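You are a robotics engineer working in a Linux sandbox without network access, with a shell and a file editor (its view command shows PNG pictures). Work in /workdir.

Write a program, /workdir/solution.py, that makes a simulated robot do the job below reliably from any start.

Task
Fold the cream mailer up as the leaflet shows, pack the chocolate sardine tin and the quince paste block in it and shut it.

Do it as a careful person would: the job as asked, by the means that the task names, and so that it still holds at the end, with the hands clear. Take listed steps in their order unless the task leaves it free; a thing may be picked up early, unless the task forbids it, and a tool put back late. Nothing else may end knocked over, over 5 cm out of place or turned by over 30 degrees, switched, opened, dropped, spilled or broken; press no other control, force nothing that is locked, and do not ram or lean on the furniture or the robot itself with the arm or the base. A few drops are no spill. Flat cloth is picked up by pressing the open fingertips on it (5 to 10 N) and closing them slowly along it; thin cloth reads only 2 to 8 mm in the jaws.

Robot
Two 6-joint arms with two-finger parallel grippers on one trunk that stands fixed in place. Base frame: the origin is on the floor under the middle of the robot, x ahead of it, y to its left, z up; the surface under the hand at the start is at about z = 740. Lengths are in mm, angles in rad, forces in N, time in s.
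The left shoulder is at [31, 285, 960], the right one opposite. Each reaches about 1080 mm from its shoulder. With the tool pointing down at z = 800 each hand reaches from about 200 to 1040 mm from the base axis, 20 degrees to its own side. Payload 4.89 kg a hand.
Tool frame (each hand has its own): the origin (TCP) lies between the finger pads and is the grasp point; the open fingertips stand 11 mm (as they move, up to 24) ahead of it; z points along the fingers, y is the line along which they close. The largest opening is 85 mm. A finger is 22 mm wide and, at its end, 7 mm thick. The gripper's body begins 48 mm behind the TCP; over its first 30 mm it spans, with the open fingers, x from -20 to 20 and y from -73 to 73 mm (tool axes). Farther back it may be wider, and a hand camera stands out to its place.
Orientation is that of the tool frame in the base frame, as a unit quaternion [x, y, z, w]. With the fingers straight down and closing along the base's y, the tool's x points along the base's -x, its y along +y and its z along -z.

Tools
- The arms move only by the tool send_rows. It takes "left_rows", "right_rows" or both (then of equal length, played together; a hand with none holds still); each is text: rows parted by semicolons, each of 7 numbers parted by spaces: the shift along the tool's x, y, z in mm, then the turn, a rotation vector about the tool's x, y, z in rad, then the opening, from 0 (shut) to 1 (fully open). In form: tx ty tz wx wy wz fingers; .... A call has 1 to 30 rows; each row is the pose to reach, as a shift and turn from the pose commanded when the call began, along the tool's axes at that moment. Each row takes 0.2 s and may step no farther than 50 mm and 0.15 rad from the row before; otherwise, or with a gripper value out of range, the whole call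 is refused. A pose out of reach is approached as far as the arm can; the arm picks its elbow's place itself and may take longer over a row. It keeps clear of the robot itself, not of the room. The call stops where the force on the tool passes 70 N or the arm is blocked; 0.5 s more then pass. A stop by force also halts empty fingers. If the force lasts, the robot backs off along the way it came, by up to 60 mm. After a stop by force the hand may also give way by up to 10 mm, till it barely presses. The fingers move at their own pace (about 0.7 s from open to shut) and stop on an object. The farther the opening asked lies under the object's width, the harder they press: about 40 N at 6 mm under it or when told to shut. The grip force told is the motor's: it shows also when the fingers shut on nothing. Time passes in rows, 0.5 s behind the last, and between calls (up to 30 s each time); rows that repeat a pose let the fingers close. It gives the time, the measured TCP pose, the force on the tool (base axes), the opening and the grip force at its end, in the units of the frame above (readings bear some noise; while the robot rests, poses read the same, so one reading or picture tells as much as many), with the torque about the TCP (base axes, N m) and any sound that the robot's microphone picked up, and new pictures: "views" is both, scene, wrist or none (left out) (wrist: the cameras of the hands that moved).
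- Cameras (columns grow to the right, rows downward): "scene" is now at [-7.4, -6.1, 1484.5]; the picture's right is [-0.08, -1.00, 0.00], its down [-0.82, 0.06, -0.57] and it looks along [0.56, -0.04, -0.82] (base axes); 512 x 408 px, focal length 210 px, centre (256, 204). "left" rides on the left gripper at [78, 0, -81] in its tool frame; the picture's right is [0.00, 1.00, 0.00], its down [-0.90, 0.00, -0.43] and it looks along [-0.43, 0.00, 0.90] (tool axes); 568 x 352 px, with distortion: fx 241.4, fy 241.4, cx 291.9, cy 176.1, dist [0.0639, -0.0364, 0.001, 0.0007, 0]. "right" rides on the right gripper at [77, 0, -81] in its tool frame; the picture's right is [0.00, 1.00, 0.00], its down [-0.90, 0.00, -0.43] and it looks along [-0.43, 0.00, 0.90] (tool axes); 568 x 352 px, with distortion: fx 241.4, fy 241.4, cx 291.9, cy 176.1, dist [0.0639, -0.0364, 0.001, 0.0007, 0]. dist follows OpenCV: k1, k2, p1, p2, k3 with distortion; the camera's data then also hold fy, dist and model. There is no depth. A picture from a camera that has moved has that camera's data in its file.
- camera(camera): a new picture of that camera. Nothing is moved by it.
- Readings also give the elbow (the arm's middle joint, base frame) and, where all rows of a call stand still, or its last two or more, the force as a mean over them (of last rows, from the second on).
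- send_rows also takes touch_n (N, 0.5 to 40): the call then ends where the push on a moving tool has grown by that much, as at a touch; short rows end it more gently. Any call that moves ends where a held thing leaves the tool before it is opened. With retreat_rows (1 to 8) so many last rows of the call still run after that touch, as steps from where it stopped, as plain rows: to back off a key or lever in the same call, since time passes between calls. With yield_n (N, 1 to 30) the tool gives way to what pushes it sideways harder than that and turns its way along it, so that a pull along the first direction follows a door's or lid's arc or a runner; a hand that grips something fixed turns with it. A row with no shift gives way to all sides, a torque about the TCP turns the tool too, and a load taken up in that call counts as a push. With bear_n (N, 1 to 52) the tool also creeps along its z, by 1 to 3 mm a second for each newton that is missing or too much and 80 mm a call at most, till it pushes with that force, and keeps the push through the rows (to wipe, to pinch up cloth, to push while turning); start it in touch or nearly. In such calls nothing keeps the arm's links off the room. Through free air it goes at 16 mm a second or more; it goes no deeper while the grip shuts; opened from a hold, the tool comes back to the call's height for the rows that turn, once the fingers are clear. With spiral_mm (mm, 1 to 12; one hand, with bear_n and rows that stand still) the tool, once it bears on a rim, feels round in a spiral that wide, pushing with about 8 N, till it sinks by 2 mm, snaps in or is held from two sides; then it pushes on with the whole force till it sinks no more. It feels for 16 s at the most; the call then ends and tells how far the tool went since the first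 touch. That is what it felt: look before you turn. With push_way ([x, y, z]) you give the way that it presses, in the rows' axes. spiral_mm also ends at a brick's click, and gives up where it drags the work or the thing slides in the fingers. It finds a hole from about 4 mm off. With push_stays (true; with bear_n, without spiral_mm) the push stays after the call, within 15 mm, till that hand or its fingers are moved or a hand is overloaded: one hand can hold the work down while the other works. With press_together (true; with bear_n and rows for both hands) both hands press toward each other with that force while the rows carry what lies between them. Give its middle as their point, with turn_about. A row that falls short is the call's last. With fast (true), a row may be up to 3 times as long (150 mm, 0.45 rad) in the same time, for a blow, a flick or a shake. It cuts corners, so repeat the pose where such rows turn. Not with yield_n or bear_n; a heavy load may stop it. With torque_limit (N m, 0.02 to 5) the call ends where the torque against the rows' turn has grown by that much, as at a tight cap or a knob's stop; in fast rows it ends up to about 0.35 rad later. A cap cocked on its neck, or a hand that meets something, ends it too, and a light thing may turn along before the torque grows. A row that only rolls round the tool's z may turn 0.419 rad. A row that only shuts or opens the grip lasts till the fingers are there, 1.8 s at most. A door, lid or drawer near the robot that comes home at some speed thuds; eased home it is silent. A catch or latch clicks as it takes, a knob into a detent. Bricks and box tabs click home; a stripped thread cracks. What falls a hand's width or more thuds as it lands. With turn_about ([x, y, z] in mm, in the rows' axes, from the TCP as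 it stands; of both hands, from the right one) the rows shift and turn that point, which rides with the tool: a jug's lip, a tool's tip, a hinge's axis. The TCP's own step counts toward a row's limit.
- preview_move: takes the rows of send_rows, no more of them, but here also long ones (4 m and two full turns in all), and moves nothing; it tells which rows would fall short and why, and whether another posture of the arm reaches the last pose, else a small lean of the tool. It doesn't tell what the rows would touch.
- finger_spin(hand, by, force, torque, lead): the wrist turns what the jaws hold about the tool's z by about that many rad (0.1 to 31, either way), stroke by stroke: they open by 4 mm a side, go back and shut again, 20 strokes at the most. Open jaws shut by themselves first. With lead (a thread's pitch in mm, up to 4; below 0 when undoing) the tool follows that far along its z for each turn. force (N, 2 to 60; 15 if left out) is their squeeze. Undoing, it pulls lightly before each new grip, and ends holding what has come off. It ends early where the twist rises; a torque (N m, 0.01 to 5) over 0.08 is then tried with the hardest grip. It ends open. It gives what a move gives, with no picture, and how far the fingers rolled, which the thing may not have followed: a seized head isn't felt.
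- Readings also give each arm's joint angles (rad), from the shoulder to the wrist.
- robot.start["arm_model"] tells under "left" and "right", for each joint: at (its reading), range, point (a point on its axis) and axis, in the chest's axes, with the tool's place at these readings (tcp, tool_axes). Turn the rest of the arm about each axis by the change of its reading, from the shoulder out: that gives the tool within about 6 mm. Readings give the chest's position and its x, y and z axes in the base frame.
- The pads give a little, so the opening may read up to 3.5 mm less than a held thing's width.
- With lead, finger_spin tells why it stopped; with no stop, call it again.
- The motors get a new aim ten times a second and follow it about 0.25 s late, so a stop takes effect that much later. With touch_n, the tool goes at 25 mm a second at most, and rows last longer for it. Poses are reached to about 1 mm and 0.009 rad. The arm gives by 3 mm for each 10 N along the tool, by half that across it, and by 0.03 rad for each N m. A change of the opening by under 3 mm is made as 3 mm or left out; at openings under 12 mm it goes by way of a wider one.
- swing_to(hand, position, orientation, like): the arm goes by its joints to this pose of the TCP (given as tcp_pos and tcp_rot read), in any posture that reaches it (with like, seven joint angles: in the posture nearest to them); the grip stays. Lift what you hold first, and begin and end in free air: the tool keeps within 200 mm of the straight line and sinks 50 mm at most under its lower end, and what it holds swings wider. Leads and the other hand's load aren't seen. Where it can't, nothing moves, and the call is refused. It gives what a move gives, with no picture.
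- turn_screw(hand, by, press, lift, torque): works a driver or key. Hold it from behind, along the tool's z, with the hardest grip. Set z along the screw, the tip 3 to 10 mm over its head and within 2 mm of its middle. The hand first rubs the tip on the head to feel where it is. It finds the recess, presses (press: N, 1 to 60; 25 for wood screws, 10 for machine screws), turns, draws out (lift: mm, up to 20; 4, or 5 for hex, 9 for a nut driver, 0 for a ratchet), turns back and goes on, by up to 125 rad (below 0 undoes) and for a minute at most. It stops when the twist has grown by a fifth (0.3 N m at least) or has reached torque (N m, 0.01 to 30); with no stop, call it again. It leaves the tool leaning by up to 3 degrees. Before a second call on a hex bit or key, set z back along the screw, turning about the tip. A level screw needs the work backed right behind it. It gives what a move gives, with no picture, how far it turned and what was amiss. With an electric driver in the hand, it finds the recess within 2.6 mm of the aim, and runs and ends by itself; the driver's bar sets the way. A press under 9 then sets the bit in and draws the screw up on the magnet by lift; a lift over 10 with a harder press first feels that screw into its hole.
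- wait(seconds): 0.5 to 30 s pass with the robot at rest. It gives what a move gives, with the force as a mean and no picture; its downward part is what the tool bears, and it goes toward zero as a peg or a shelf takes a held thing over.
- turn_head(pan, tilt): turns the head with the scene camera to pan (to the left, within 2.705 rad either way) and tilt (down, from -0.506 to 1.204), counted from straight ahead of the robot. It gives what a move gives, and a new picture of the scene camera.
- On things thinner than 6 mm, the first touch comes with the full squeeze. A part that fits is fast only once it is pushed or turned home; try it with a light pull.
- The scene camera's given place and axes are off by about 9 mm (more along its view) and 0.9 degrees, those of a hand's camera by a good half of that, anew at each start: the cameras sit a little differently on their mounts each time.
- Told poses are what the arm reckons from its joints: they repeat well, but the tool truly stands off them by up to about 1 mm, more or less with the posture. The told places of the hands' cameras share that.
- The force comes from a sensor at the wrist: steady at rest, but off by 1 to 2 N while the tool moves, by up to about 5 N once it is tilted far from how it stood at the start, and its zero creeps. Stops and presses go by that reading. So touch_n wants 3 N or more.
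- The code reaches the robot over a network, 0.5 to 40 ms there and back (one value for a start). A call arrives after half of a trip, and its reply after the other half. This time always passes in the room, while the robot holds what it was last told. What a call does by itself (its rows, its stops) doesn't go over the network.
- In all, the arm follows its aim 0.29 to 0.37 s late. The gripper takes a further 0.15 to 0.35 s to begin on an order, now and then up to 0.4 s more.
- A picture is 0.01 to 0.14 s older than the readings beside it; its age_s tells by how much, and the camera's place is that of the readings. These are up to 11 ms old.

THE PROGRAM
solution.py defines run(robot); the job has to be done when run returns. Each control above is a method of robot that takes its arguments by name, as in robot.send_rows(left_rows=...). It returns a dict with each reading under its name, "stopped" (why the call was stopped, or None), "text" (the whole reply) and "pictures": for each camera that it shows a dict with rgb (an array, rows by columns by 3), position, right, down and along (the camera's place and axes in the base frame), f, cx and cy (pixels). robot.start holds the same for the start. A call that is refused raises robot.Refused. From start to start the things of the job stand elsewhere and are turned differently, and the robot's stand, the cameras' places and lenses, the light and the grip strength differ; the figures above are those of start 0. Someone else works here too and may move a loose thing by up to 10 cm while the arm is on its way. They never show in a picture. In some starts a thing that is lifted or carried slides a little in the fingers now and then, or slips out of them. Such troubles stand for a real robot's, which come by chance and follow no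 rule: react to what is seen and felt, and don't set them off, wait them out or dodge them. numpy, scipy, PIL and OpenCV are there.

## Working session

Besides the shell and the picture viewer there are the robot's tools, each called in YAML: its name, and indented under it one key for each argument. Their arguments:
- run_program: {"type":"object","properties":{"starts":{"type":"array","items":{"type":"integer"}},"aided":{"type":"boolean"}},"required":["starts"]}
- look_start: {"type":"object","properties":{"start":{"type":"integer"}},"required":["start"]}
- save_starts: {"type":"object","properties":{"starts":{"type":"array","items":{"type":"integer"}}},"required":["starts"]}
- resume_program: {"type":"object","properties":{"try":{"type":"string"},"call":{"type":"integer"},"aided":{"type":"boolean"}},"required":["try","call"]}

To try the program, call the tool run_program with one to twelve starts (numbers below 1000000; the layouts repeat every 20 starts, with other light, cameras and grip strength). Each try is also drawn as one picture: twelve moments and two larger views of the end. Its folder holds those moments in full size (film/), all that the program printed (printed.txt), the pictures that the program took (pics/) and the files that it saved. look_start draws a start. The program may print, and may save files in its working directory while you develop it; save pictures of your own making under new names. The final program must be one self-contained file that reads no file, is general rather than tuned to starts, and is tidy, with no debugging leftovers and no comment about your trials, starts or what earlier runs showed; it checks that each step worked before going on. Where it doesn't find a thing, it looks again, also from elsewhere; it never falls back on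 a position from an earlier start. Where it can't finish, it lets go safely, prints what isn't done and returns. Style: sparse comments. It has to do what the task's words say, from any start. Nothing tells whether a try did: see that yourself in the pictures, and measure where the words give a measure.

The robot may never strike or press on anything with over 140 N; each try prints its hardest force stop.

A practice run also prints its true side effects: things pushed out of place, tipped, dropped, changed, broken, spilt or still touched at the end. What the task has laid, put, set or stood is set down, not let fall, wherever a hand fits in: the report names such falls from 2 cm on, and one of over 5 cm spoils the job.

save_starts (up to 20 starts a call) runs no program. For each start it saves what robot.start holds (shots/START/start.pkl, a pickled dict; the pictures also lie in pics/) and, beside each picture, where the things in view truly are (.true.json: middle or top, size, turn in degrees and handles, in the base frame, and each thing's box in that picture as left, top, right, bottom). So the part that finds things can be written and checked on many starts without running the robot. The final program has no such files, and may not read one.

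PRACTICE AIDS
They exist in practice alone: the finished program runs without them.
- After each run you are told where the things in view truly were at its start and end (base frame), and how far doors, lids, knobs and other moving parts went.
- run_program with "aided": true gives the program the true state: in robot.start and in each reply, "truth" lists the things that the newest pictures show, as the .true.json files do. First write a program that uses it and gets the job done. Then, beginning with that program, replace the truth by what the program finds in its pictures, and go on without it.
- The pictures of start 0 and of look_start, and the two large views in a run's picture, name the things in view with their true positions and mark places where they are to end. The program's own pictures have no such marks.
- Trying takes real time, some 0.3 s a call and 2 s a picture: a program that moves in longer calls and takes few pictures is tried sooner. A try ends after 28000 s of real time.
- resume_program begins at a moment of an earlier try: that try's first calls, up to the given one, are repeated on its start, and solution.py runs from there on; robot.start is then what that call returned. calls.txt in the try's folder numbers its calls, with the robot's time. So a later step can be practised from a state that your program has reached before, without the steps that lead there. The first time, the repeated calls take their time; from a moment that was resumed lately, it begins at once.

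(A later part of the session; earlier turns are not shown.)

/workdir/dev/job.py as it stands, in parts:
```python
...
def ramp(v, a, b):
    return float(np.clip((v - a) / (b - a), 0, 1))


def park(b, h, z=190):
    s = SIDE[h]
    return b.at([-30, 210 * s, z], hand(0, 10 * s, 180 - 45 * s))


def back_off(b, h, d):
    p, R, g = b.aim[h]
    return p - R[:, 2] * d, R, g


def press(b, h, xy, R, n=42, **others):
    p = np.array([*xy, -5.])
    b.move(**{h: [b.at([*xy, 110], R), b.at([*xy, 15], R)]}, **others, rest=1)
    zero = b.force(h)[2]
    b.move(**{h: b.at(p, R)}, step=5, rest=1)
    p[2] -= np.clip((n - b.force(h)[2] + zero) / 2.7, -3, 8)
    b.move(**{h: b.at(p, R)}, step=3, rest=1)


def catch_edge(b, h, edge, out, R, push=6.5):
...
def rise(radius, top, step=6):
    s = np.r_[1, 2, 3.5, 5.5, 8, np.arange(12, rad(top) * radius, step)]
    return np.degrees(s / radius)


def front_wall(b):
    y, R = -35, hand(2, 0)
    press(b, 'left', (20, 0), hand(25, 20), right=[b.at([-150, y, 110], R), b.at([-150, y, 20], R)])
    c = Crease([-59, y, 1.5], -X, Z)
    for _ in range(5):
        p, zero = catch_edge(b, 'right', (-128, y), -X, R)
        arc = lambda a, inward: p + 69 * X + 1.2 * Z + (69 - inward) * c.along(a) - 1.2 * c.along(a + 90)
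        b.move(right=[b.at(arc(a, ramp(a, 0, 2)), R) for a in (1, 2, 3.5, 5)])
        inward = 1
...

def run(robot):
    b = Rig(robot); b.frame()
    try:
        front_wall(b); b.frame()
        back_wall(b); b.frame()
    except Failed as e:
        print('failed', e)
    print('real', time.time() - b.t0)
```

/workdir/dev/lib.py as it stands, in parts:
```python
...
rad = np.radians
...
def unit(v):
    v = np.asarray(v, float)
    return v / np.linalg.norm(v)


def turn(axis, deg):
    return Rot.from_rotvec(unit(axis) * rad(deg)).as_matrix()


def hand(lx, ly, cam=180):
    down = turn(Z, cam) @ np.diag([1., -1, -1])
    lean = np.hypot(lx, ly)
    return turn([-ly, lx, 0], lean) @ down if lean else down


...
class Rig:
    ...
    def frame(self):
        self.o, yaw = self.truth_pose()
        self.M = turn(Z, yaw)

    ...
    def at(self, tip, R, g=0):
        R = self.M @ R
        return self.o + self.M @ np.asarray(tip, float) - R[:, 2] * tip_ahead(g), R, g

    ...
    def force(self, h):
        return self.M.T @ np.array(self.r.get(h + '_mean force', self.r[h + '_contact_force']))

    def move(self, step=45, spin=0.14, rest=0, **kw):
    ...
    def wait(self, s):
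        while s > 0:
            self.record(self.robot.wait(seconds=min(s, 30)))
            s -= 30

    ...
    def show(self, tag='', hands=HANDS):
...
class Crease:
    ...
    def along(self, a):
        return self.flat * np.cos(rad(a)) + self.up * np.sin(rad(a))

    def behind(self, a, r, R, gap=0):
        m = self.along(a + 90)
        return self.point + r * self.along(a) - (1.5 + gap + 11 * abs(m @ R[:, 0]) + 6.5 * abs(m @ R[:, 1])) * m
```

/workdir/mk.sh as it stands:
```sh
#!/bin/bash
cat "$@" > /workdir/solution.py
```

```bash
cd /workdir && python3 - <<'EOF'
s=open('dev/job.py').read()
a=s.index("def front_wall(b):"); e=s.index("def run(robot):")
s=s[:a]+'''WING, WING_OUT = np.array([229.3, 99.6, 0]), unit([0.947, 0.321, 0])


def wing_hand(lean):
    return turn(Y, lean) @ hand(0, 0, 109 - 19 * ramp(lean, 10, 45))


def break_lid(b):
    R0 = wing_hand(-2)
    press(b, 'right', (-5, 20), hand(-20, -15), left=[b.at([170, 110, 110], R0), b.at(WING + WING_OUT * 20 + 30 * Z, R0)])
    p, _ = catch_edge(b, 'left', WING[:2], WING_OUT, R0, 6)
    c = Crease(p - WING_OUT * 6.5 - 170 * X + 1.2 * Z, X, Z)
    path = []
    for a in rise(170, 37):
        R = wing_hand(-2 + 47 * ramp(a, 8, 32))
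        r = 170 - 0.8 * ramp(a, 0, 0.7) - 6 * ramp(a, 3, 36) ** 1.4
        path.append(b.at(c.point + r * c.along(a) - 1.2 * c.along(a + 90) + R @ R0.T @ WING_OUT * 6.5, R))
    b.move(left=path, rest=3); b.show('broke', ['left'])
    b.move(left=[b.at([232, 101, 75], wing_hand(35)), b.at([255, 105, 30], wing_hand(22))]); b.show('rest', ['left'])


def scoop(b, hinge, top):
    R = wing_hand(22)
    start = WING + [-1, 0, 2]
    reach = start[0] - hinge
    c = Crease([hinge, WING[1], 1.5], X, Z)
    path = [b.at(start + [18, 3, 4], R), b.at(start + [8, 0, 2], R), b.at(start + [3, 0, 2], R)]
    for a in np.r_[np.degrees(np.array([3, 8, 16, 26, 38]) / reach), np.linspace(np.degrees(52 / reach), top, 10)]:
        s = rad(a) * reach
        R = wing_hand(22 + 28 * ramp(s, 0, 52))
        edge = c.point + (reach - 3 - 12 * ramp(s, 5, 130)) * c.along(a) + 4 * c.along(a + 90)
        path.append(b.at(edge + 6.5 * R[:, 1] * np.sign(R[0, 1]), R))
    return path


def loosen_front(b):
    b.move(right=back_off(b, 'right', 40))
    press(b, 'right', (-88, 0), hand(-8, -15), n=35, high=45)
    path = scoop(b, -59, 50)
    b.move(left=path[:8]); b.show('scoop', ['left'])
    b.move(left=path[8:], rest=3); b.show('tilted')
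    b.move(left=path[:6:-2] + [b.at([262, 105, 45], wing_hand(35)), b.at([235, 110, 110], wing_hand(20))]); b.show('down', ['left'])
    b.move(right=[back_off(b, 'right', 40), b.at([-150, -35, 60], hand(-5, 0))]); b.show('rest', ['left'])


def front_wall(b):
    y = -30
    press(b, 'left', (15, 0), hand(25, 20))
    b.show('hold')
    c = Crease([-59, y, 1.5], -X, Z)
    R = hand(-6, 0)
    b.move(right=[b.at([-150, y, 10], R), b.at([-144, y, 3], R)], rest=1)
    zero, p = b.force('right'), np.array([-144, y, 3.])
    while p[0] < -130 and (b.force('right') - zero)[0] > -6:
        p[0] += 1.5
        b.move(right=b.at(p, R))
    b.show('felt', ['right'])
    rest = np.degrees(np.arccos(min((-71 - p[0]) / 69 + 0.03, 0.985)))
    print('rest', rest)
    path = []
    for a in np.r_[rest + 2, rest + 5, np.linspace(rest + 10, 138, 17)]:
        R = hand(-6 - 19 * ramp(a, 25, 85), -10 * ramp(a, 20, 75))
        low = p + 69 * (c.along(a) - c.along(rest)) + 1.5 * X + 4 * ramp(a, 25, 45) * X
        k = ramp(a, 40, 70)
        path.append(b.at(low * (1 - k) + k * c.behind(a, 53, R, -1), R))
    b.move(right=path[:5]); b.show('under', ['right'])
    b.move(right=path[5:], rest=2); b.show('over')
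    b.wait(6)
    b.move(right=path[:6:-2]); b.show('rest', ['right'])
    b.move(left=[back_off(b, 'left', 110), b.at([200, 110, 120], wing_hand(22))], right=b.at([-110, -20, 120], hand(-15, -12)))


def back_wall(b):
    press(b, 'right', (-5, 20), hand(-20, -15), left=[b.at([262, 105, 90], wing_hand(22)), b.at([255, 105, 20], wing_hand(22))])
    b.show('hold')
    path = scoop(b, 59, 78)
    b.move(left=path[:8]); b.show('scoop', ['left'])
    b.move(left=path[8:]); b.show('up', ['left'])
    R = hand(52, 10, 90)
    c = Crease([59, 30, 1.5], X, Z)
    b.move(left=[b.at(c.behind(78, 105, R) + 15 * Y, R)], step=15); b.show('down', ['left'])
    b.move(left=[b.at(c.behind(74, 69, R), R), b.at(c.behind(78, 53, R), R)], step=15); b.show('down')
    path = [b.at(c.behind(a, 53, R), R) for a in range(54, 139, 7)]
    b.move(left=path[4:9]); b.show('mid')
    b.move(left=path[9:], rest=2, views='both'); b.show('over')
    b.wait(6)
    b.move(left=path[::-2], views='both'); b.show('rest')
    b.move(left=[b.at([165, 40, 90], R), b.at([185, 190, 150], hand(25, 10, 90)), b.at([110, 240, 190], hand(10, 10, 110))], views='both'); b.show('off')
    b.move(right=[back_off(b, 'right', 110), park(b, 'right')], views='both'); b.show('off')


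'''+s[e:]
s=s.replace("        front_wall(b); b.frame()\n","        break_lid(b); b.frame()\n        loosen_front(b); b.frame()\n        front_wall(b); b.frame()\n")
s=s.replace("def press(b, h, xy, R, n=42, **others):","def press(b, h, xy, R, n=42, high=110, **others):").replace("[b.at([*xy, 110], R), b.at([*xy, 15], R)]}, **others","[b.at([*xy, high], R), b.at([*xy, 15], R)]}, **others")
open('dev/job.py','w').write(s)
EOF
./mk.sh dev/lib.py dev/job.py
```

```text
(no output)
```

run_program:
  starts: [12,4]
  aided: true

```text
start 12: the program ran to its end; ended at 29 s after 15 calls; force stops 0; side effects: none; picture: runs/027_start12/film.png
truly, at the start (base frame, mm): cream mailer middle [451.0, 231.0, 741.0], turned -126.0 degrees; chocolate sardine tin middle [509.0, -100.0, 758.0], turned -54.0 degrees; cream mailer inside top [455.0, 229.0, 743.0], turned -126.0 degrees; quince paste block middle [437.0, -161.0, 758.0], turned -47.0 degrees; cream mailer left inner wall middle [572.0, 395.0, 741.0], turned to 0.0 degrees (shut 90.0, open 0.0); cream mailer left wall top middle [550.0, 365.0, 741.0], turned to 0.0 degrees (shut 90.0, open 0.0); cream mailer left outer wall middle [528.0, 334.0, 741.0], turned to -0.0 degrees (shut 90.0, open 0.0); cream mailer left front ear middle [447.0, 380.0, 741.0], turned to -0.0 degrees (shut 90.0, open 0.0); order board middle [473.0, -131.0, 744.0], turned -50.0 degrees; cream mailer left back ear middle [595.0, 270.0, 741.0], turned to 0.0 degrees (shut 90.0, open 0.0); cream mailer front wall middle [377.0, 287.0, 741.0], turned to 0.0 degrees (shut 90.0, open 0.0); cream mailer right lid wing middle [537.0, 34.0, 741.0], turned to 0.0 degrees (shut 90.0, open 0.0); cream mailer back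 wall middle [527.0, 176.0, 741.0], turned to -0.0 degrees (shut 90.0, open 0.0); cream mailer left lid wing middle [665.0, 208.0, 741.0], turned to 0.0 degrees (shut 90.0, open 0.0); cream mailer right back ear middle [456.0, 83.0, 741.0], turned to 0.0 degrees (shut 90.0, open 0.0); cream mailer tuck flap middle [671.0, 69.0, 741.0], turned to -0.0 degrees (shut 90.0, open 0.0)
truly, at the end (base frame, mm): cream mailer middle [449.0, 231.0, 742.0], turned -126.0 degrees; chocolate sardine tin middle [509.0, -100.0, 758.0], turned -54.0 degrees; cream mailer inside top [453.0, 229.0, 743.0], turned -126.0 degrees; quince paste block middle [437.0, -161.0, 758.0], turned -47.0 degrees; cream mailer front wall middle [374.0, 287.0, 742.0], turned to 0.0 degrees (shut 90.0, open 0.0); cream mailer left lid wing middle [662.0, 209.0, 753.0], turned to 1.0 degrees (shut 90.0, open 0.0); cream mailer tuck flap middle [667.0, 71.0, 770.0], turned to -0.0 degrees (shut 90.0, open 0.0); cream mailer right front ear middle [306.0, 192.0, 742.0], turned to 0.0 degrees (shut 90.0, open 0.0); cream mailer left front ear middle [444.0, 380.0, 742.0], turned to 0.0 degrees (shut 90.0, open 0.0); cream mailer lid middle [598.0, 122.0, 753.0], turned to 11.4 degrees (shut 90.0, open 0.0); leaflet middle [858.0, 236.0, 873.0], turned -91.0 degrees; cream mailer right outer wall middle [374.0, 128.0, 742.0], turned to 0.0 degrees (shut 90.0, open 0.0); cream mailer left outer wall middle [525.0, 335.0, 742.0], turned to 0.0 degrees (shut 90.0, open 0.0); cream mailer left back ear middle [593.0, 270.0, 742.0], turned to 0.0 degrees (shut 90.0, open 0.0); cream mailer back wall middle [525.0, 176.0, 742.0], turned to -0.0 degrees (shut 90.0, open 0.0); cream mailer right wall top middle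 [351.0, 98.0, 742.0], turned to 0.0 degrees (shut 90.0, open 0.0)
truly, parts that move: cream mailer left inner wall turns from 90 (shut) to 0 (open) degrees: 0 at the start, 0 to 0 on the way, 0 at the end; cream mailer left wall top turns from 90 (shut) to 0 (open) degrees: 0 at the start, 0 to 0 on the way, -0 at the end; cream mailer left outer wall turns from 90 (shut) to 0 (open) degrees: -0 at the start, -0 to -0 on the way, 0 at the end; cream mailer left front ear turns from 90 (shut) to 0 (open) degrees: -0 at the start, -0 to -0 on the way, 0 at the end; cream mailer left back ear turns from 90 (shut) to 0 (open) degrees: 0 at the start, 0 to 0 on the way, 0 at the end; cream mailer front wall turns from 90 (shut) to 0 (open) degrees: 0 at the start, 0 to 0 on the way, 0 at the end; cream mailer right lid wing turns from 90 (shut) to 0 (open) degrees: 0 at the start, 0 to 0 on the way, 0 at the end; cream mailer back wall turns from 90 (shut) to 0 (open) degrees: -0 at the start, -0 to 10.1 on the way, -0 at the end
floor 0.2 0.6/0 0.1/-0 0.9/1 0.3/1 0.1/2 0.1/6
#12 25s broke L[195.1 100.5 93.1] F[3.7 1.2 1.1] M[-0.5 0.9 -0.1] t0 bw=10 lwing=5 l=41
#13 27s rest L[254.3 104.6 30.6] F[-0.0 -0.8 0.7] M[-0.5 0.9 -0.1] t0 lwing=1 l=11
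  #15 right hand out of reach, approached as far as the arm can: row 2 (row 2: the arm would meet the other arm; short by 10.0 mm and 0.035 rad)
failed out of reach
real 55.38168668746948

start 4: the program ran to its end; ended at 107 s after 52 calls; force stops 0; side effects: none; picture: runs/027_start4/film.png
truly, at the start (base frame, mm): cream mailer middle [367.0, 135.0, 741.0], turned -96.0 degrees; chocolate sardine tin middle [404.0, -269.0, 758.0], turned -128.0 degrees; cream mailer inside top [371.0, 135.0, 743.0], turned -96.0 degrees; quince paste block middle [326.0, -217.0, 758.0], turned -121.0 degrees; cream mailer left lid wing middle [562.0, 224.0, 741.0], turned to 0.0 degrees (shut 90.0, open 0.0); cream mailer left back ear middle [470.0, 242.0, 741.0], turned to 0.0 degrees (shut 90.0, open 0.0); cream mailer lid middle [551.0, 117.0, 741.0], turned to -0.0 degrees (shut 90.0, open 0.0); cream mailer back wall middle [460.0, 126.0, 741.0], turned to -0.0 degrees (shut 90.0, open 0.0); cream mailer left outer wall middle [379.0, 262.0, 741.0], turned to -0.0 degrees (shut 90.0, open 0.0); cream mailer tuck flap middle [639.0, 109.0, 741.0], turned to -0.0 degrees (shut 90.0, open 0.0); cream mailer left wall top middle [383.0, 300.0, 741.0], turned to 0.0 degrees (shut 90.0, open 0.0); cream mailer left inner wall middle [386.0, 337.0, 741.0], turned to 0.0 degrees (shut 90.0, open 0.0); cream mailer right lid wing middle [541.0, 10.0, 741.0], turned to 0.0 degrees (shut 90.0, open 0.0); cream mailer right back ear middle [447.0, 10.0, 741.0], turned to 0.0 degrees (shut 90.0, open 0.0); leaflet middle [802.0, 117.0, 873.0], turned -90.0 degrees; cream mailer left front ear middle [286.0, 260.0, 741.0], turned to -0.0 degrees (shut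 90.0, open 0.0)
truly, at the end (base frame, mm): cream mailer middle [365.0, 133.0, 741.0], turned -94.0 degrees; chocolate sardine tin middle [404.0, -269.0, 758.0], turned -128.0 degrees; cream mailer inside top [369.0, 132.0, 743.0], turned -94.0 degrees; quince paste block middle [326.0, -217.0, 758.0], turned -121.0 degrees; cream mailer left lid wing middle [489.0, 232.0, 853.0], turned to 1.3 degrees (shut 90.0, open 0.0); cream mailer right lid wing middle [475.0, 17.0, 853.0], turned to -0.0 degrees (shut 90.0, open 0.0); cream mailer right front ear middle [291.0, 21.0, 774.0], turned to -1.4 degrees (shut 90.0, open 0.0); cream mailer right inner wall middle [351.0, -70.0, 742.0], turned to -0.0 degrees (shut 90.0, open 0.0); cream mailer right wall top middle [353.0, -33.0, 742.0], turned to -0.0 degrees (shut 90.0, open 0.0); cream mailer left back ear middle [444.0, 244.0, 773.0], turned to 0.1 degrees (shut 90.0, open 0.0); cream mailer right back ear middle [427.0, 12.0, 773.0], turned to 0.1 degrees (shut 90.0, open 0.0); cream mailer right outer wall middle [356.0, 5.0, 742.0], turned to 0.0 degrees (shut 90.0, open 0.0); cream mailer left inner wall middle [380.0, 335.0, 742.0], turned to -0.0 degrees (shut 90.0, open 0.0); cream mailer tuck flap middle [534.0, 121.0, 923.0], turned to -0.0 degrees (shut 90.0, open 0.0); cream mailer left wall top middle [377.0, 298.0, 742.0], turned to -0.0 degrees (shut 90.0, open 0.0); cream mailer lid middle [482.0, 124.0, 852.0], turned to -15.9 degrees (shut 90.0, open 0.0)
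truly, parts that move: cream mailer left lid wing turns from 90 (shut) to 0 (open) degrees: 0 at the start, 0 to 4.4 on the way, 1.3 at the end; cream mailer left back ear turns from 90 (shut) to 0 (open) degrees: 0 at the start, 0 to 0.1 on the way, 0.1 at the end; cream mailer lid turns from 90 (shut) to 0 (open) degrees: -0 at the start, -37.9 to 42.7 on the way, -15.9 at the end; cream mailer back wall turns from 90 (shut) to 0 (open) degrees: -0 at the start, -0.7 to 131.7 on the way, 70.2 at the end; cream mailer left outer wall turns from 90 (shut) to 0 (open) degrees: -0 at the start, -0 to 2.7 on the way, 0 at the end; cream mailer tuck flap turns from 90 (shut) to 0 (open) degrees: -0 at the start, -0 to -0 on the way, -0 at the end; cream mailer left wall top turns from 90 (shut) to 0 (open) degrees: 0 at the start, 0 to 0 on the way, -0 at the end; cream mailer left inner wall turns from 90 (shut) to 0 (open) degrees: 0 at the start, 0 to 0 on the way, -0 at the end
floor 0.1 1.3/-0 0.5/-0 0.0/0 0.6/1 0.4/4 0.3/5 0.3/5 0.3/7
#14 26s broke L[195.1 99.6 92.4] F[4.3 2.2 0.7] M[0.0 0.1 0.2] t0 bw=9 lwing=4 l=43
#15 28s rest L[254.6 104.2 30.1] F[0.2 -1.0 0.7] M[0.0 0.1 0.2] t0 lwing=1 l=12
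#20 35s scoop L[223.7 99.5 38.6] F[0.8 -0.3 -0.4] M[-1.7 -1.2 0.2] t1 bw=2 fw=1 lwing=1 l=21
#21 38s tilted L[117.3 99.4 207.5] F[1.6 -0.9 -0.5] R[-88.0 -0.1 4.3] F[-2.9 -7.8 33.0] M[-10.9 -1.3 0.2] t33 bw=11 fw=33 lwing=1 low=3 l=32 row=3
#22 41s down L[235.0 109.4 110.1] F[0.4 -0.5 0.0] M[-1.7 -1.2 0.2] t4 fw=4 low=1 l=17 row=1
#23 43s rest L[235.3 110.3 109.7] F[-0.2 -0.2 0.1] M[-3.6 -2.6 0.8] t0 bw=-1 fw=10 l=15
#26 49s hold L[15.2 -0.0 7.2] F[-8.7 0.5 45.2] R[-147.3 -29.9 60.6] F[0.2 -0.1 0.0] M[0.0 0.0 0.0] t0 fw=10 l=15
#34 57s felt R[-136.9 -29.9 3.9] F[-7.9 0.0 1.1] M[0.2 0.0 -0.0] t0 fw=10 l=15
rest 20.64269389107998
#35 58s under R[-114.4 -30.1 27.8] F[-6.7 0.2 0.7] M[2.8 0.2 0.6] t0 fw=43 l=15
#36 62s over L[17.5 1.2 7.2] F[-3.1 3.2 43.0] R[-22.8 -29.6 42.0] F[-2.9 0.6 3.1] M[2.8 0.2 0.6] t0 fw=135 lfe=-1 l=15 rfe=-1
#38 71s rest R[-87.4 -30.6 48.4] F[0.2 0.3 0.1] M[2.8 0.2 0.6] t0 fw=79 lfe=-1 l=15 rfe=-1
#42 79s hold L[254.7 104.8 20.4] F[0.3 -0.7 0.8] R[-4.6 20.3 6.1] F[-3.6 -8.8 40.0] M[-0.0 0.2 -0.1] t0 fw=79 lfe=-1 l=15 rfe=-1
#43 82s scoop L[222.1 99.5 37.1] F[1.4 -0.8 -0.5] M[-0.0 0.2 -0.1] t0 bw=4 fw=79 lfe=-1 l=24 rfe=-1
#44 85s up L[92.1 99.8 147.9] F[2.1 -1.6 0.5] M[0.2 0.2 -0.3] t0 bw=56 fw=79 lfe=-1 lwing=2 l=40 rfe=-1
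#45 87s down L[88.0 45.4 102.6] F[3.1 0.2 2.1] M[0.2 0.2 -0.3] t0 bw=64 fw=79 lfe=-1 lwing=1 l=36 rfe=-1
#46 89s down L[78.4 30.2 52.7] F[3.8 -0.9 -0.2] R[-4.5 20.4 6.1] F[-4.0 -8.8 40.5] M[0.2 0.2 -0.3] t0 bw=76 fw=79 lfe=-1 lwing=1 l=19 rfe=-1
#47 90s mid L[47.6 30.3 52.0] F[7.3 -2.0 -1.3] R[-4.6 20.5 6.1] F[-4.1 -8.3 39.7] M[0.2 0.2 -0.3] t0 bw=106 fw=79 lfe=-1 lwing=1 l=9 rfe=-1
#48 92s over L[27.6 30.2 42.2] F[11.9 0.1 6.5] R[-4.6 20.4 6.2] F[-4.9 -8.6 39.5] M[-0.0 0.3 -0.1] t0 bw=131 fw=79 lfe=-1 lwing=1 l=-36
#50 101s rest L[96.8 29.8 39.2] F[0.1 -1.0 0.0] R[-4.6 20.6 6.1] F[-3.8 -7.3 39.8] M[-0.0 0.4 -0.1] t0 bw=73 fw=79 lfe=-1 lwing=1 l=-16
#51 104s off L[111.5 239.7 190.1] F[0.6 -0.6 0.1] R[-4.5 20.6 6.1] F[-3.9 -7.5 39.7] M[-0.0 0.6 -0.1] t0 bw=70 fw=79 lfe=-1 lwing=1 l=-16
#52 107s off L[111.8 240.0 189.7] F[0.5 -0.7 0.0] R[-30.7 -209.8 189.9] F[0.2 0.3 -0.3] M[-2.4 -1.3 0.1] t0 lwing=1 l=-16 rfe=-1
real 177.91237592697144
```

```bash
cd /workdir; ls; ls dev runs
```

```text
dev
dump.py
dump2.py
lg.py
mk.sh
mont.py
pics
runs
shots
solution.py
start0
dev:
chain.py
e1.py
e2.py
e3.py
e4.py
e5.py
e6.py
e7.py
e8.py
g1.py
g2.py
g3.py
g4.py
geo.py
job.py
lib.py
ortho.py
replay.py
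s1.py

runs:
002_start13
003_start13
004_start13
005_start13
006_start13
007_start13
008_start13
009_start13
010_start13
011_start13
012_start13
013_start13
014_start13
015_start13
016_start1
017_start1
017_start11
017_start12
017_start4
018_start1
019_start1
020_start1
020_start11
021_start1
021_start4
022_start1
022_start4
023_start1
023_start4
024_start12
024_start4
025_start12
026_start12
026_start4
027_start12
027_start4
```

```bash
cd /workdir; cat dev/lib.py; cat dev/job.py
```

```text
import time
import numpy as np
from scipy.spatial.transform import Rotation as Rot

HANDS = ('left', 'right')
rad = np.radians
X, Y, Z = np.eye(3)


class Failed(Exception):
    pass


def unit(v):
    v = np.asarray(v, float)
    return v / np.linalg.norm(v)


def turn(axis, deg):
    return Rot.from_rotvec(unit(axis) * rad(deg)).as_matrix()


def hand(lx, ly, cam=180):
    down = turn(Z, cam) @ np.diag([1., -1, -1])
    lean = np.hypot(lx, ly)
    return turn([-ly, lx, 0], lean) @ down if lean else down


def tip_ahead(g):
    return 11 + 0.92 * (np.sqrt(57.15 ** 2 - (42.5 * g - 4.9) ** 2) - 43)


def fmt(v, k=1):
    return '[' + ' '.join('%.*f' % (k, x) for x in v) + ']'


PIVOT = {'front wall': (-59, 0), 'back wall': (59, 0), 'left outer wall': (0, 93), 'right outer wall': (0, -93)}


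class Rig:
    def __init__(self, robot):
        self.robot = robot
        self.r = robot.start
        self.aim = {}
        self.n = 0
        self.log = open('log.txt', 'w')
        self.trace = open('trace.txt', 'w')
        self.T = {}
        self.t0 = time.time()
        for h in HANDS:
            self.sync(h, self.r[h + '_opening'] / 85.2)
        self.note(self.r)

    def note(self, r):
        self.r = r if 'left_tcp_pos' in r else self.r
        self.fresh = set()
        for t in r.get('truth') or []:
            self.T[t['name']] = t
            self.fresh.add(t['name'])

    def sync(self, h, g=None):
        g = self.aim[h][2] if g is None else min(g, 1)
        self.aim[h] = (np.array(self.r[h + '_tcp_pos']), Rot.from_quat(self.r[h + '_tcp_rot']).as_matrix(), g)

    def truth_pose(self):
        m = self.T['cream mailer']
        a, p = [(0, 0)], [m['centre'][:2]]
        for n, q in PIVOT.items():
            if 'cream mailer ' + n in self.fresh:
                a.append(q); p.append(self.T['cream mailer ' + n]['pivot'][:2])
        a, p = np.array(a, float) @ [1, 1j], np.array(p) @ [1, 1j]
        w = ((p - p.mean()) * np.conj(a - a.mean())).sum() + 8000 * np.exp(1j * rad(m['yaw'] + 90))
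        o = p.mean() - w / abs(w) * a.mean()
        return np.array([o.real, o.imag, 740]), np.degrees(np.angle(w))

    def frame(self):
        self.o, yaw = self.truth_pose()
        self.M = turn(Z, yaw)

    def angle(self, name):
        return self.T['cream mailer ' + name]['now']

    def at(self, tip, R, g=0):
        R = self.M @ R
        return self.o + self.M @ np.asarray(tip, float) - R[:, 2] * tip_ahead(g), R, g

    def tip(self, h):
        R = Rot.from_quat(self.r[h + '_tcp_rot']).as_matrix()
        p = np.array(self.r[h + '_tcp_pos']) + R[:, 2] * tip_ahead(self.aim[h][2])
        return self.M.T @ (p - self.o)

    def force(self, h):
        return self.M.T @ np.array(self.r.get(h + '_mean force', self.r[h + '_contact_force']))

    def move(self, step=45, spin=0.14, rest=0, **kw):
        paths = {h: kw.pop(h) for h in HANDS if h in kw}
        paths = {h: [w] if isinstance(w, tuple) else list(w) for h, w in paths.items()}
        rows = {h: [] for h in paths}
        last = {h: self.aim[h] for h in paths}
        for i in range(max(map(len, paths.values()))):
            goal = {h: w[min(i, len(w) - 1)] for h, w in paths.items()}
            w = {h: Rot.from_matrix(last[h][1].T @ goal[h][1]).as_rotvec() for h in paths}
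            n = max(int(max(np.linalg.norm(goal[h][0] - last[h][0]) / step, np.linalg.norm(w[h]) / spin) - 1e-6) + 1 for h in paths)
            for h in paths:
                (p0, R0, g0), (p1, R1, g1) = last[h], goal[h]
                for k in np.arange(1, n + 1) / n:
                    rows[h].append((p0 + (p1 - p0) * k, R0 @ Rot.from_rotvec(w[h] * k).as_matrix(), g0 + (g1 - g0) * k))
            last = goal
        for h in paths:
            rows[h] += [rows[h][-1]] * rest
        views = kw.pop('views', None)
        while any(rows.values()):
            n = min(30, len(next(iter(rows.values()))))
            for h in paths:
                n = min([n] + [i for i, q in enumerate(rows[h][:n]) if Rot.from_matrix(self.aim[h][1].T @ q[1]).magnitude() > 2.6])
            args = dict(kw)
            for h in paths:
                p0, R0, _ = self.aim[h]
                args[h + '_rows'] = ';'.join(' '.join('%.4f' % v for v in np.r_[R0.T @ (p - p0), Rot.from_matrix(R0.T @ R).as_rotvec(), g]) for p, R, g in rows[h][:n])
                self.aim[h] = rows[h][n - 1]
            for i in range(n):
                q = [rows[h][i] if h in paths else self.aim[h] for h in HANDS]
                self.trace.write(' '.join('%.3f' % v for v in np.concatenate([[self.n + 1]] + [np.r_[self.M.T @ (p + R[:, 2] * tip_ahead(g) - self.o), Rot.from_matrix(self.M.T @ R).as_rotvec(), g] for p, R, g in q])) + '\n')
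            self.trace.flush()
            for h in paths:
                rows[h] = rows[h][n:]
            if views and not any(rows.values()):
                args['views'] = views
            r = self.robot.send_rows(**args)
            self.record(r)
            short = 'out of reach' in r['text']
            if r['stopped'] or short or 'bear_n' in kw:
                for h in HANDS if r['stopped'] else paths:
                    self.sync(h)
            if short:
                raise Failed('out of reach')
            if r['stopped']:
                return r['stopped']

    def record(self, r):
        self.n += 1
        self.note(r)
        self.log.write('--- call %d\n%s\n' % (self.n, r['text']))
        self.log.flush()
        for l in r['text'].split('\n'):
            if ('sound' in l or 'reach' in l or 'stop' in l or 'heard' in l or 'click' in l):
                print('  #%d %s' % (self.n, l[:200]))

    def wait(self, s):
        while s > 0:
            self.record(self.robot.wait(seconds=min(s, 30)))
            s -= 30

    def cam(self, name):
        r = self.robot.camera(camera=name)
        self.record(r)
        return r['pictures'][name]

    def show(self, tag='', hands=HANDS):
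        short = lambda n: ''.join(w[0] for w in n.split()[2:]) if 'lid wing' not in n else n.split()[2][0] + 'wing'
        a = ' '.join('%s=%.0f' % (short(n), self.T[n]['now']) for n in sorted(self.fresh) if 'now' in self.T[n] and abs(self.T[n]['now']) > 0.6)
        o, yaw = self.truth_pose()
        d = self.M.T @ (o - self.o)
        dy = yaw - np.degrees(np.arctan2(self.M[1, 0], self.M[0, 0]))
        print('#%d %.0fs %s ' % (self.n, self.r['time'], tag) + ' '.join('%s%s F%s' % (h[0].upper(), fmt(self.tip(h)), fmt(self.force(h))) for h in hands) + ' M%s t%.0f ' % (fmt([d[0], d[1], dy]), self.T['cream mailer']['tilt']) + a)


class Crease:
    def __init__(self, point, flat, up):
        self.point, self.flat, self.up = (np.array(v, float) for v in (point, flat, up))

    def along(self, a):
        return self.flat * np.cos(rad(a)) + self.up * np.sin(rad(a))

    def behind(self, a, r, R, gap=0):
        m = self.along(a + 90)
        return self.point + r * self.along(a) - (1.5 + gap + 11 * abs(m @ R[:, 0]) + 6.5 * abs(m @ R[:, 1])) * m


SIDE = {'left': 1, 'right': -1}


def ramp(v, a, b):
    return float(np.clip((v - a) / (b - a), 0, 1))


def park(b, h, z=190):
    s = SIDE[h]
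    return b.at([-30, 210 * s, z], hand(0, 10 * s, 180 - 45 * s))


def back_off(b, h, d):
    p, R, g = b.aim[h]
    return p - R[:, 2] * d, R, g


def press(b, h, xy, R, n=42, high=110, **others):
    p = np.array([*xy, -5.])
    b.move(**{h: [b.at([*xy, high], R), b.at([*xy, 15], R)]}, **others, rest=1)
    zero = b.force(h)[2]
    b.move(**{h: b.at(p, R)}, step=5, rest=1)
    p[2] -= np.clip((n - b.force(h)[2] + zero) / 2.7, -3, 8)
    b.move(**{h: b.at(p, R)}, step=3, rest=1)


def catch_edge(b, h, edge, out, R, push=6.5):
    p = np.array([*edge, 0.]) + out * (11 * abs(out @ R[:, 0]) + 6.5 * abs(out @ R[:, 1]))
    b.move(**{h: [b.at(p + out * 12 + 15 * Z, R), b.at(p + out * 4 + 5 * Z, R)]}, rest=2)
    zero = b.force(h)
    b.move(**{h: b.at(p + out * 4 - 1.5 * Z, R)}, step=3, rest=2)
    floor = b.tip(h)[2]
    for _ in range(4):
        q = p + out * 6 + (floor + 0.8) * Z
        b.move(**{h: [b.at(b.tip(h) + 3 * Z, R), b.at(q + out * 5 + Z, R), b.at(q + out * 5, R), b.at(q + out * 2.5, R), b.at(q, R)]}, rest=1)
        tr = 'floor %.1f' % floor
        for _ in range(14):
            z, f = b.tip(h)[2] - floor, (b.force(h) - zero) @ out
            tr += ' %.1f/%.0f' % (z, f)
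            if f > 2 and z > 1.5:
                break
            if f > push - 1:
                print(tr)
                return q, zero
            q[2] += np.clip(0.15 - z, -0.8, 0.4) * 0.7
            q -= out * (2 if (q - p) @ out > 2.5 else 1.2 if f < 1.5 else min(1.2, (push - f) / 4 + 0.2))
            b.move(**{h: b.at(q, R)}, rest=1)
        print(tr)
    raise Failed('the edge of the flap was not felt')


def rise(radius, top, step=6):
    s = np.r_[1, 2, 3.5, 5.5, 8, np.arange(12, rad(top) * radius, step)]
    return np.degrees(s / radius)


WING, WING_OUT = np.array([229.3, 99.6, 0]), unit([0.947, 0.321, 0])


def wing_hand(lean):
    return turn(Y, lean) @ hand(0, 0, 109 - 19 * ramp(lean, 10, 45))


def break_lid(b):
    R0 = wing_hand(-2)
    press(b, 'right', (-5, 20), hand(-20, -15), left=[b.at([170, 110, 110], R0), b.at(WING + WING_OUT * 20 + 30 * Z, R0)])
    p, _ = catch_edge(b, 'left', WING[:2], WING_OUT, R0, 6)
    c = Crease(p - WING_OUT * 6.5 - 170 * X + 1.2 * Z, X, Z)
    path = []
    for a in rise(170, 37):
        R = wing_hand(-2 + 47 * ramp(a, 8, 32))
        r = 170 - 0.8 * ramp(a, 0, 0.7) - 6 * ramp(a, 3, 36) ** 1.4
        path.append(b.at(c.point + r * c.along(a) - 1.2 * c.along(a + 90) + R @ R0.T @ WING_OUT * 6.5, R))
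    b.move(left=path, rest=3); b.show('broke', ['left'])
    b.move(left=[b.at([232, 101, 75], wing_hand(35)), b.at([255, 105, 30], wing_hand(22))]); b.show('rest', ['left'])


def scoop(b, hinge, top):
    R = wing_hand(22)
    start = WING + [-1, 0, 2]
    reach = start[0] - hinge
    c = Crease([hinge, WING[1], 1.5], X, Z)
    path = [b.at(start + [18, 3, 4], R), b.at(start + [8, 0, 2], R), b.at(start + [3, 0, 2], R)]
    for a in np.r_[np.degrees(np.array([3, 8, 16, 26, 38]) / reach), np.linspace(np.degrees(52 / reach), top, 10)]:
        s = rad(a) * reach
        R = wing_hand(22 + 28 * ramp(s, 0, 52))
        edge = c.point + (reach - 3 - 12 * ramp(s, 5, 130)) * c.along(a) + 4 * c.along(a + 90)
        path.append(b.at(edge + 6.5 * R[:, 1] * np.sign(R[0, 1]), R))
    return path


def loosen_front(b):
    b.move(right=back_off(b, 'right', 40))
    press(b, 'right', (-88, 0), hand(-8, -15), n=35, high=45)
    path = scoop(b, -59, 50)
    b.move(left=path[:8]); b.show('scoop', ['left'])
    b.move(left=path[8:], rest=3); b.show('tilted')
    b.move(left=path[:6:-2] + [b.at([262, 105, 45], wing_hand(35)), b.at([235, 110, 110], wing_hand(20))]); b.show('down', ['left'])
    b.move(right=[back_off(b, 'right', 40), b.at([-150, -35, 60], hand(-5, 0))]); b.show('rest', ['left'])


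def front_wall(b):
    y = -30
    press(b, 'left', (15, 0), hand(25, 20))
    b.show('hold')
    c = Crease([-59, y, 1.5], -X, Z)
    R = hand(-6, 0)
    b.move(right=[b.at([-150, y, 10], R), b.at([-144, y, 3], R)], rest=1)
    zero, p = b.force('right'), np.array([-144, y, 3.])
    while p[0] < -130 and (b.force('right') - zero)[0] > -6:
        p[0] += 1.5
        b.move(right=b.at(p, R))
    b.show('felt', ['right'])
    rest = np.degrees(np.arccos(min((-71 - p[0]) / 69 + 0.03, 0.985)))
    print('rest', rest)
    path = []
    for a in np.r_[rest + 2, rest + 5, np.linspace(rest + 10, 138, 17)]:
        R = hand(-6 - 19 * ramp(a, 25, 85), -10 * ramp(a, 20, 75))
        low = p + 69 * (c.along(a) - c.along(rest)) + 1.5 * X + 4 * ramp(a, 25, 45) * X
        k = ramp(a, 40, 70)
        path.append(b.at(low * (1 - k) + k * c.behind(a, 53, R, -1), R))
    b.move(right=path[:5]); b.show('under', ['right'])
    b.move(right=path[5:], rest=2); b.show('over')
    b.wait(6)
    b.move(right=path[:6:-2]); b.show('rest', ['right'])
    b.move(left=[back_off(b, 'left', 110), b.at([200, 110, 120], wing_hand(22))], right=b.at([-110, -20, 120], hand(-15, -12)))


def back_wall(b):
    press(b, 'right', (-5, 20), hand(-20, -15), left=[b.at([262, 105, 90], wing_hand(22)), b.at([255, 105, 20], wing_hand(22))])
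    b.show('hold')
    path = scoop(b, 59, 78)
    b.move(left=path[:8]); b.show('scoop', ['left'])
    b.move(left=path[8:]); b.show('up', ['left'])
    R = hand(52, 10, 90)
    c = Crease([59, 30, 1.5], X, Z)
    b.move(left=[b.at(c.behind(78, 105, R) + 15 * Y, R)], step=15); b.show('down', ['left'])
    b.move(left=[b.at(c.behind(74, 69, R), R), b.at(c.behind(78, 53, R), R)], step=15); b.show('down')
    path = [b.at(c.behind(a, 53, R), R) for a in range(54, 139, 7)]
    b.move(left=path[4:9]); b.show('mid')
    b.move(left=path[9:], rest=2, views='both'); b.show('over')
    b.wait(6)
    b.move(left=path[::-2], views='both'); b.show('rest')
    b.move(left=[b.at([165, 40, 90], R), b.at([185, 190, 150], hand(25, 10, 90)), b.at([110, 240, 190], hand(10, 10, 110))], views='both'); b.show('off')
    b.move(right=[back_off(b, 'right', 110), park(b, 'right')], views='both'); b.show('off')


def run(robot):
    b = Rig(robot); b.frame()
    try:
        break_lid(b); b.frame()
        loosen_front(b); b.frame()
        front_wall(b); b.frame()
        back_wall(b); b.frame()
    except Failed as e:
        print('failed', e)
    print('real', time.time() - b.t0)
```

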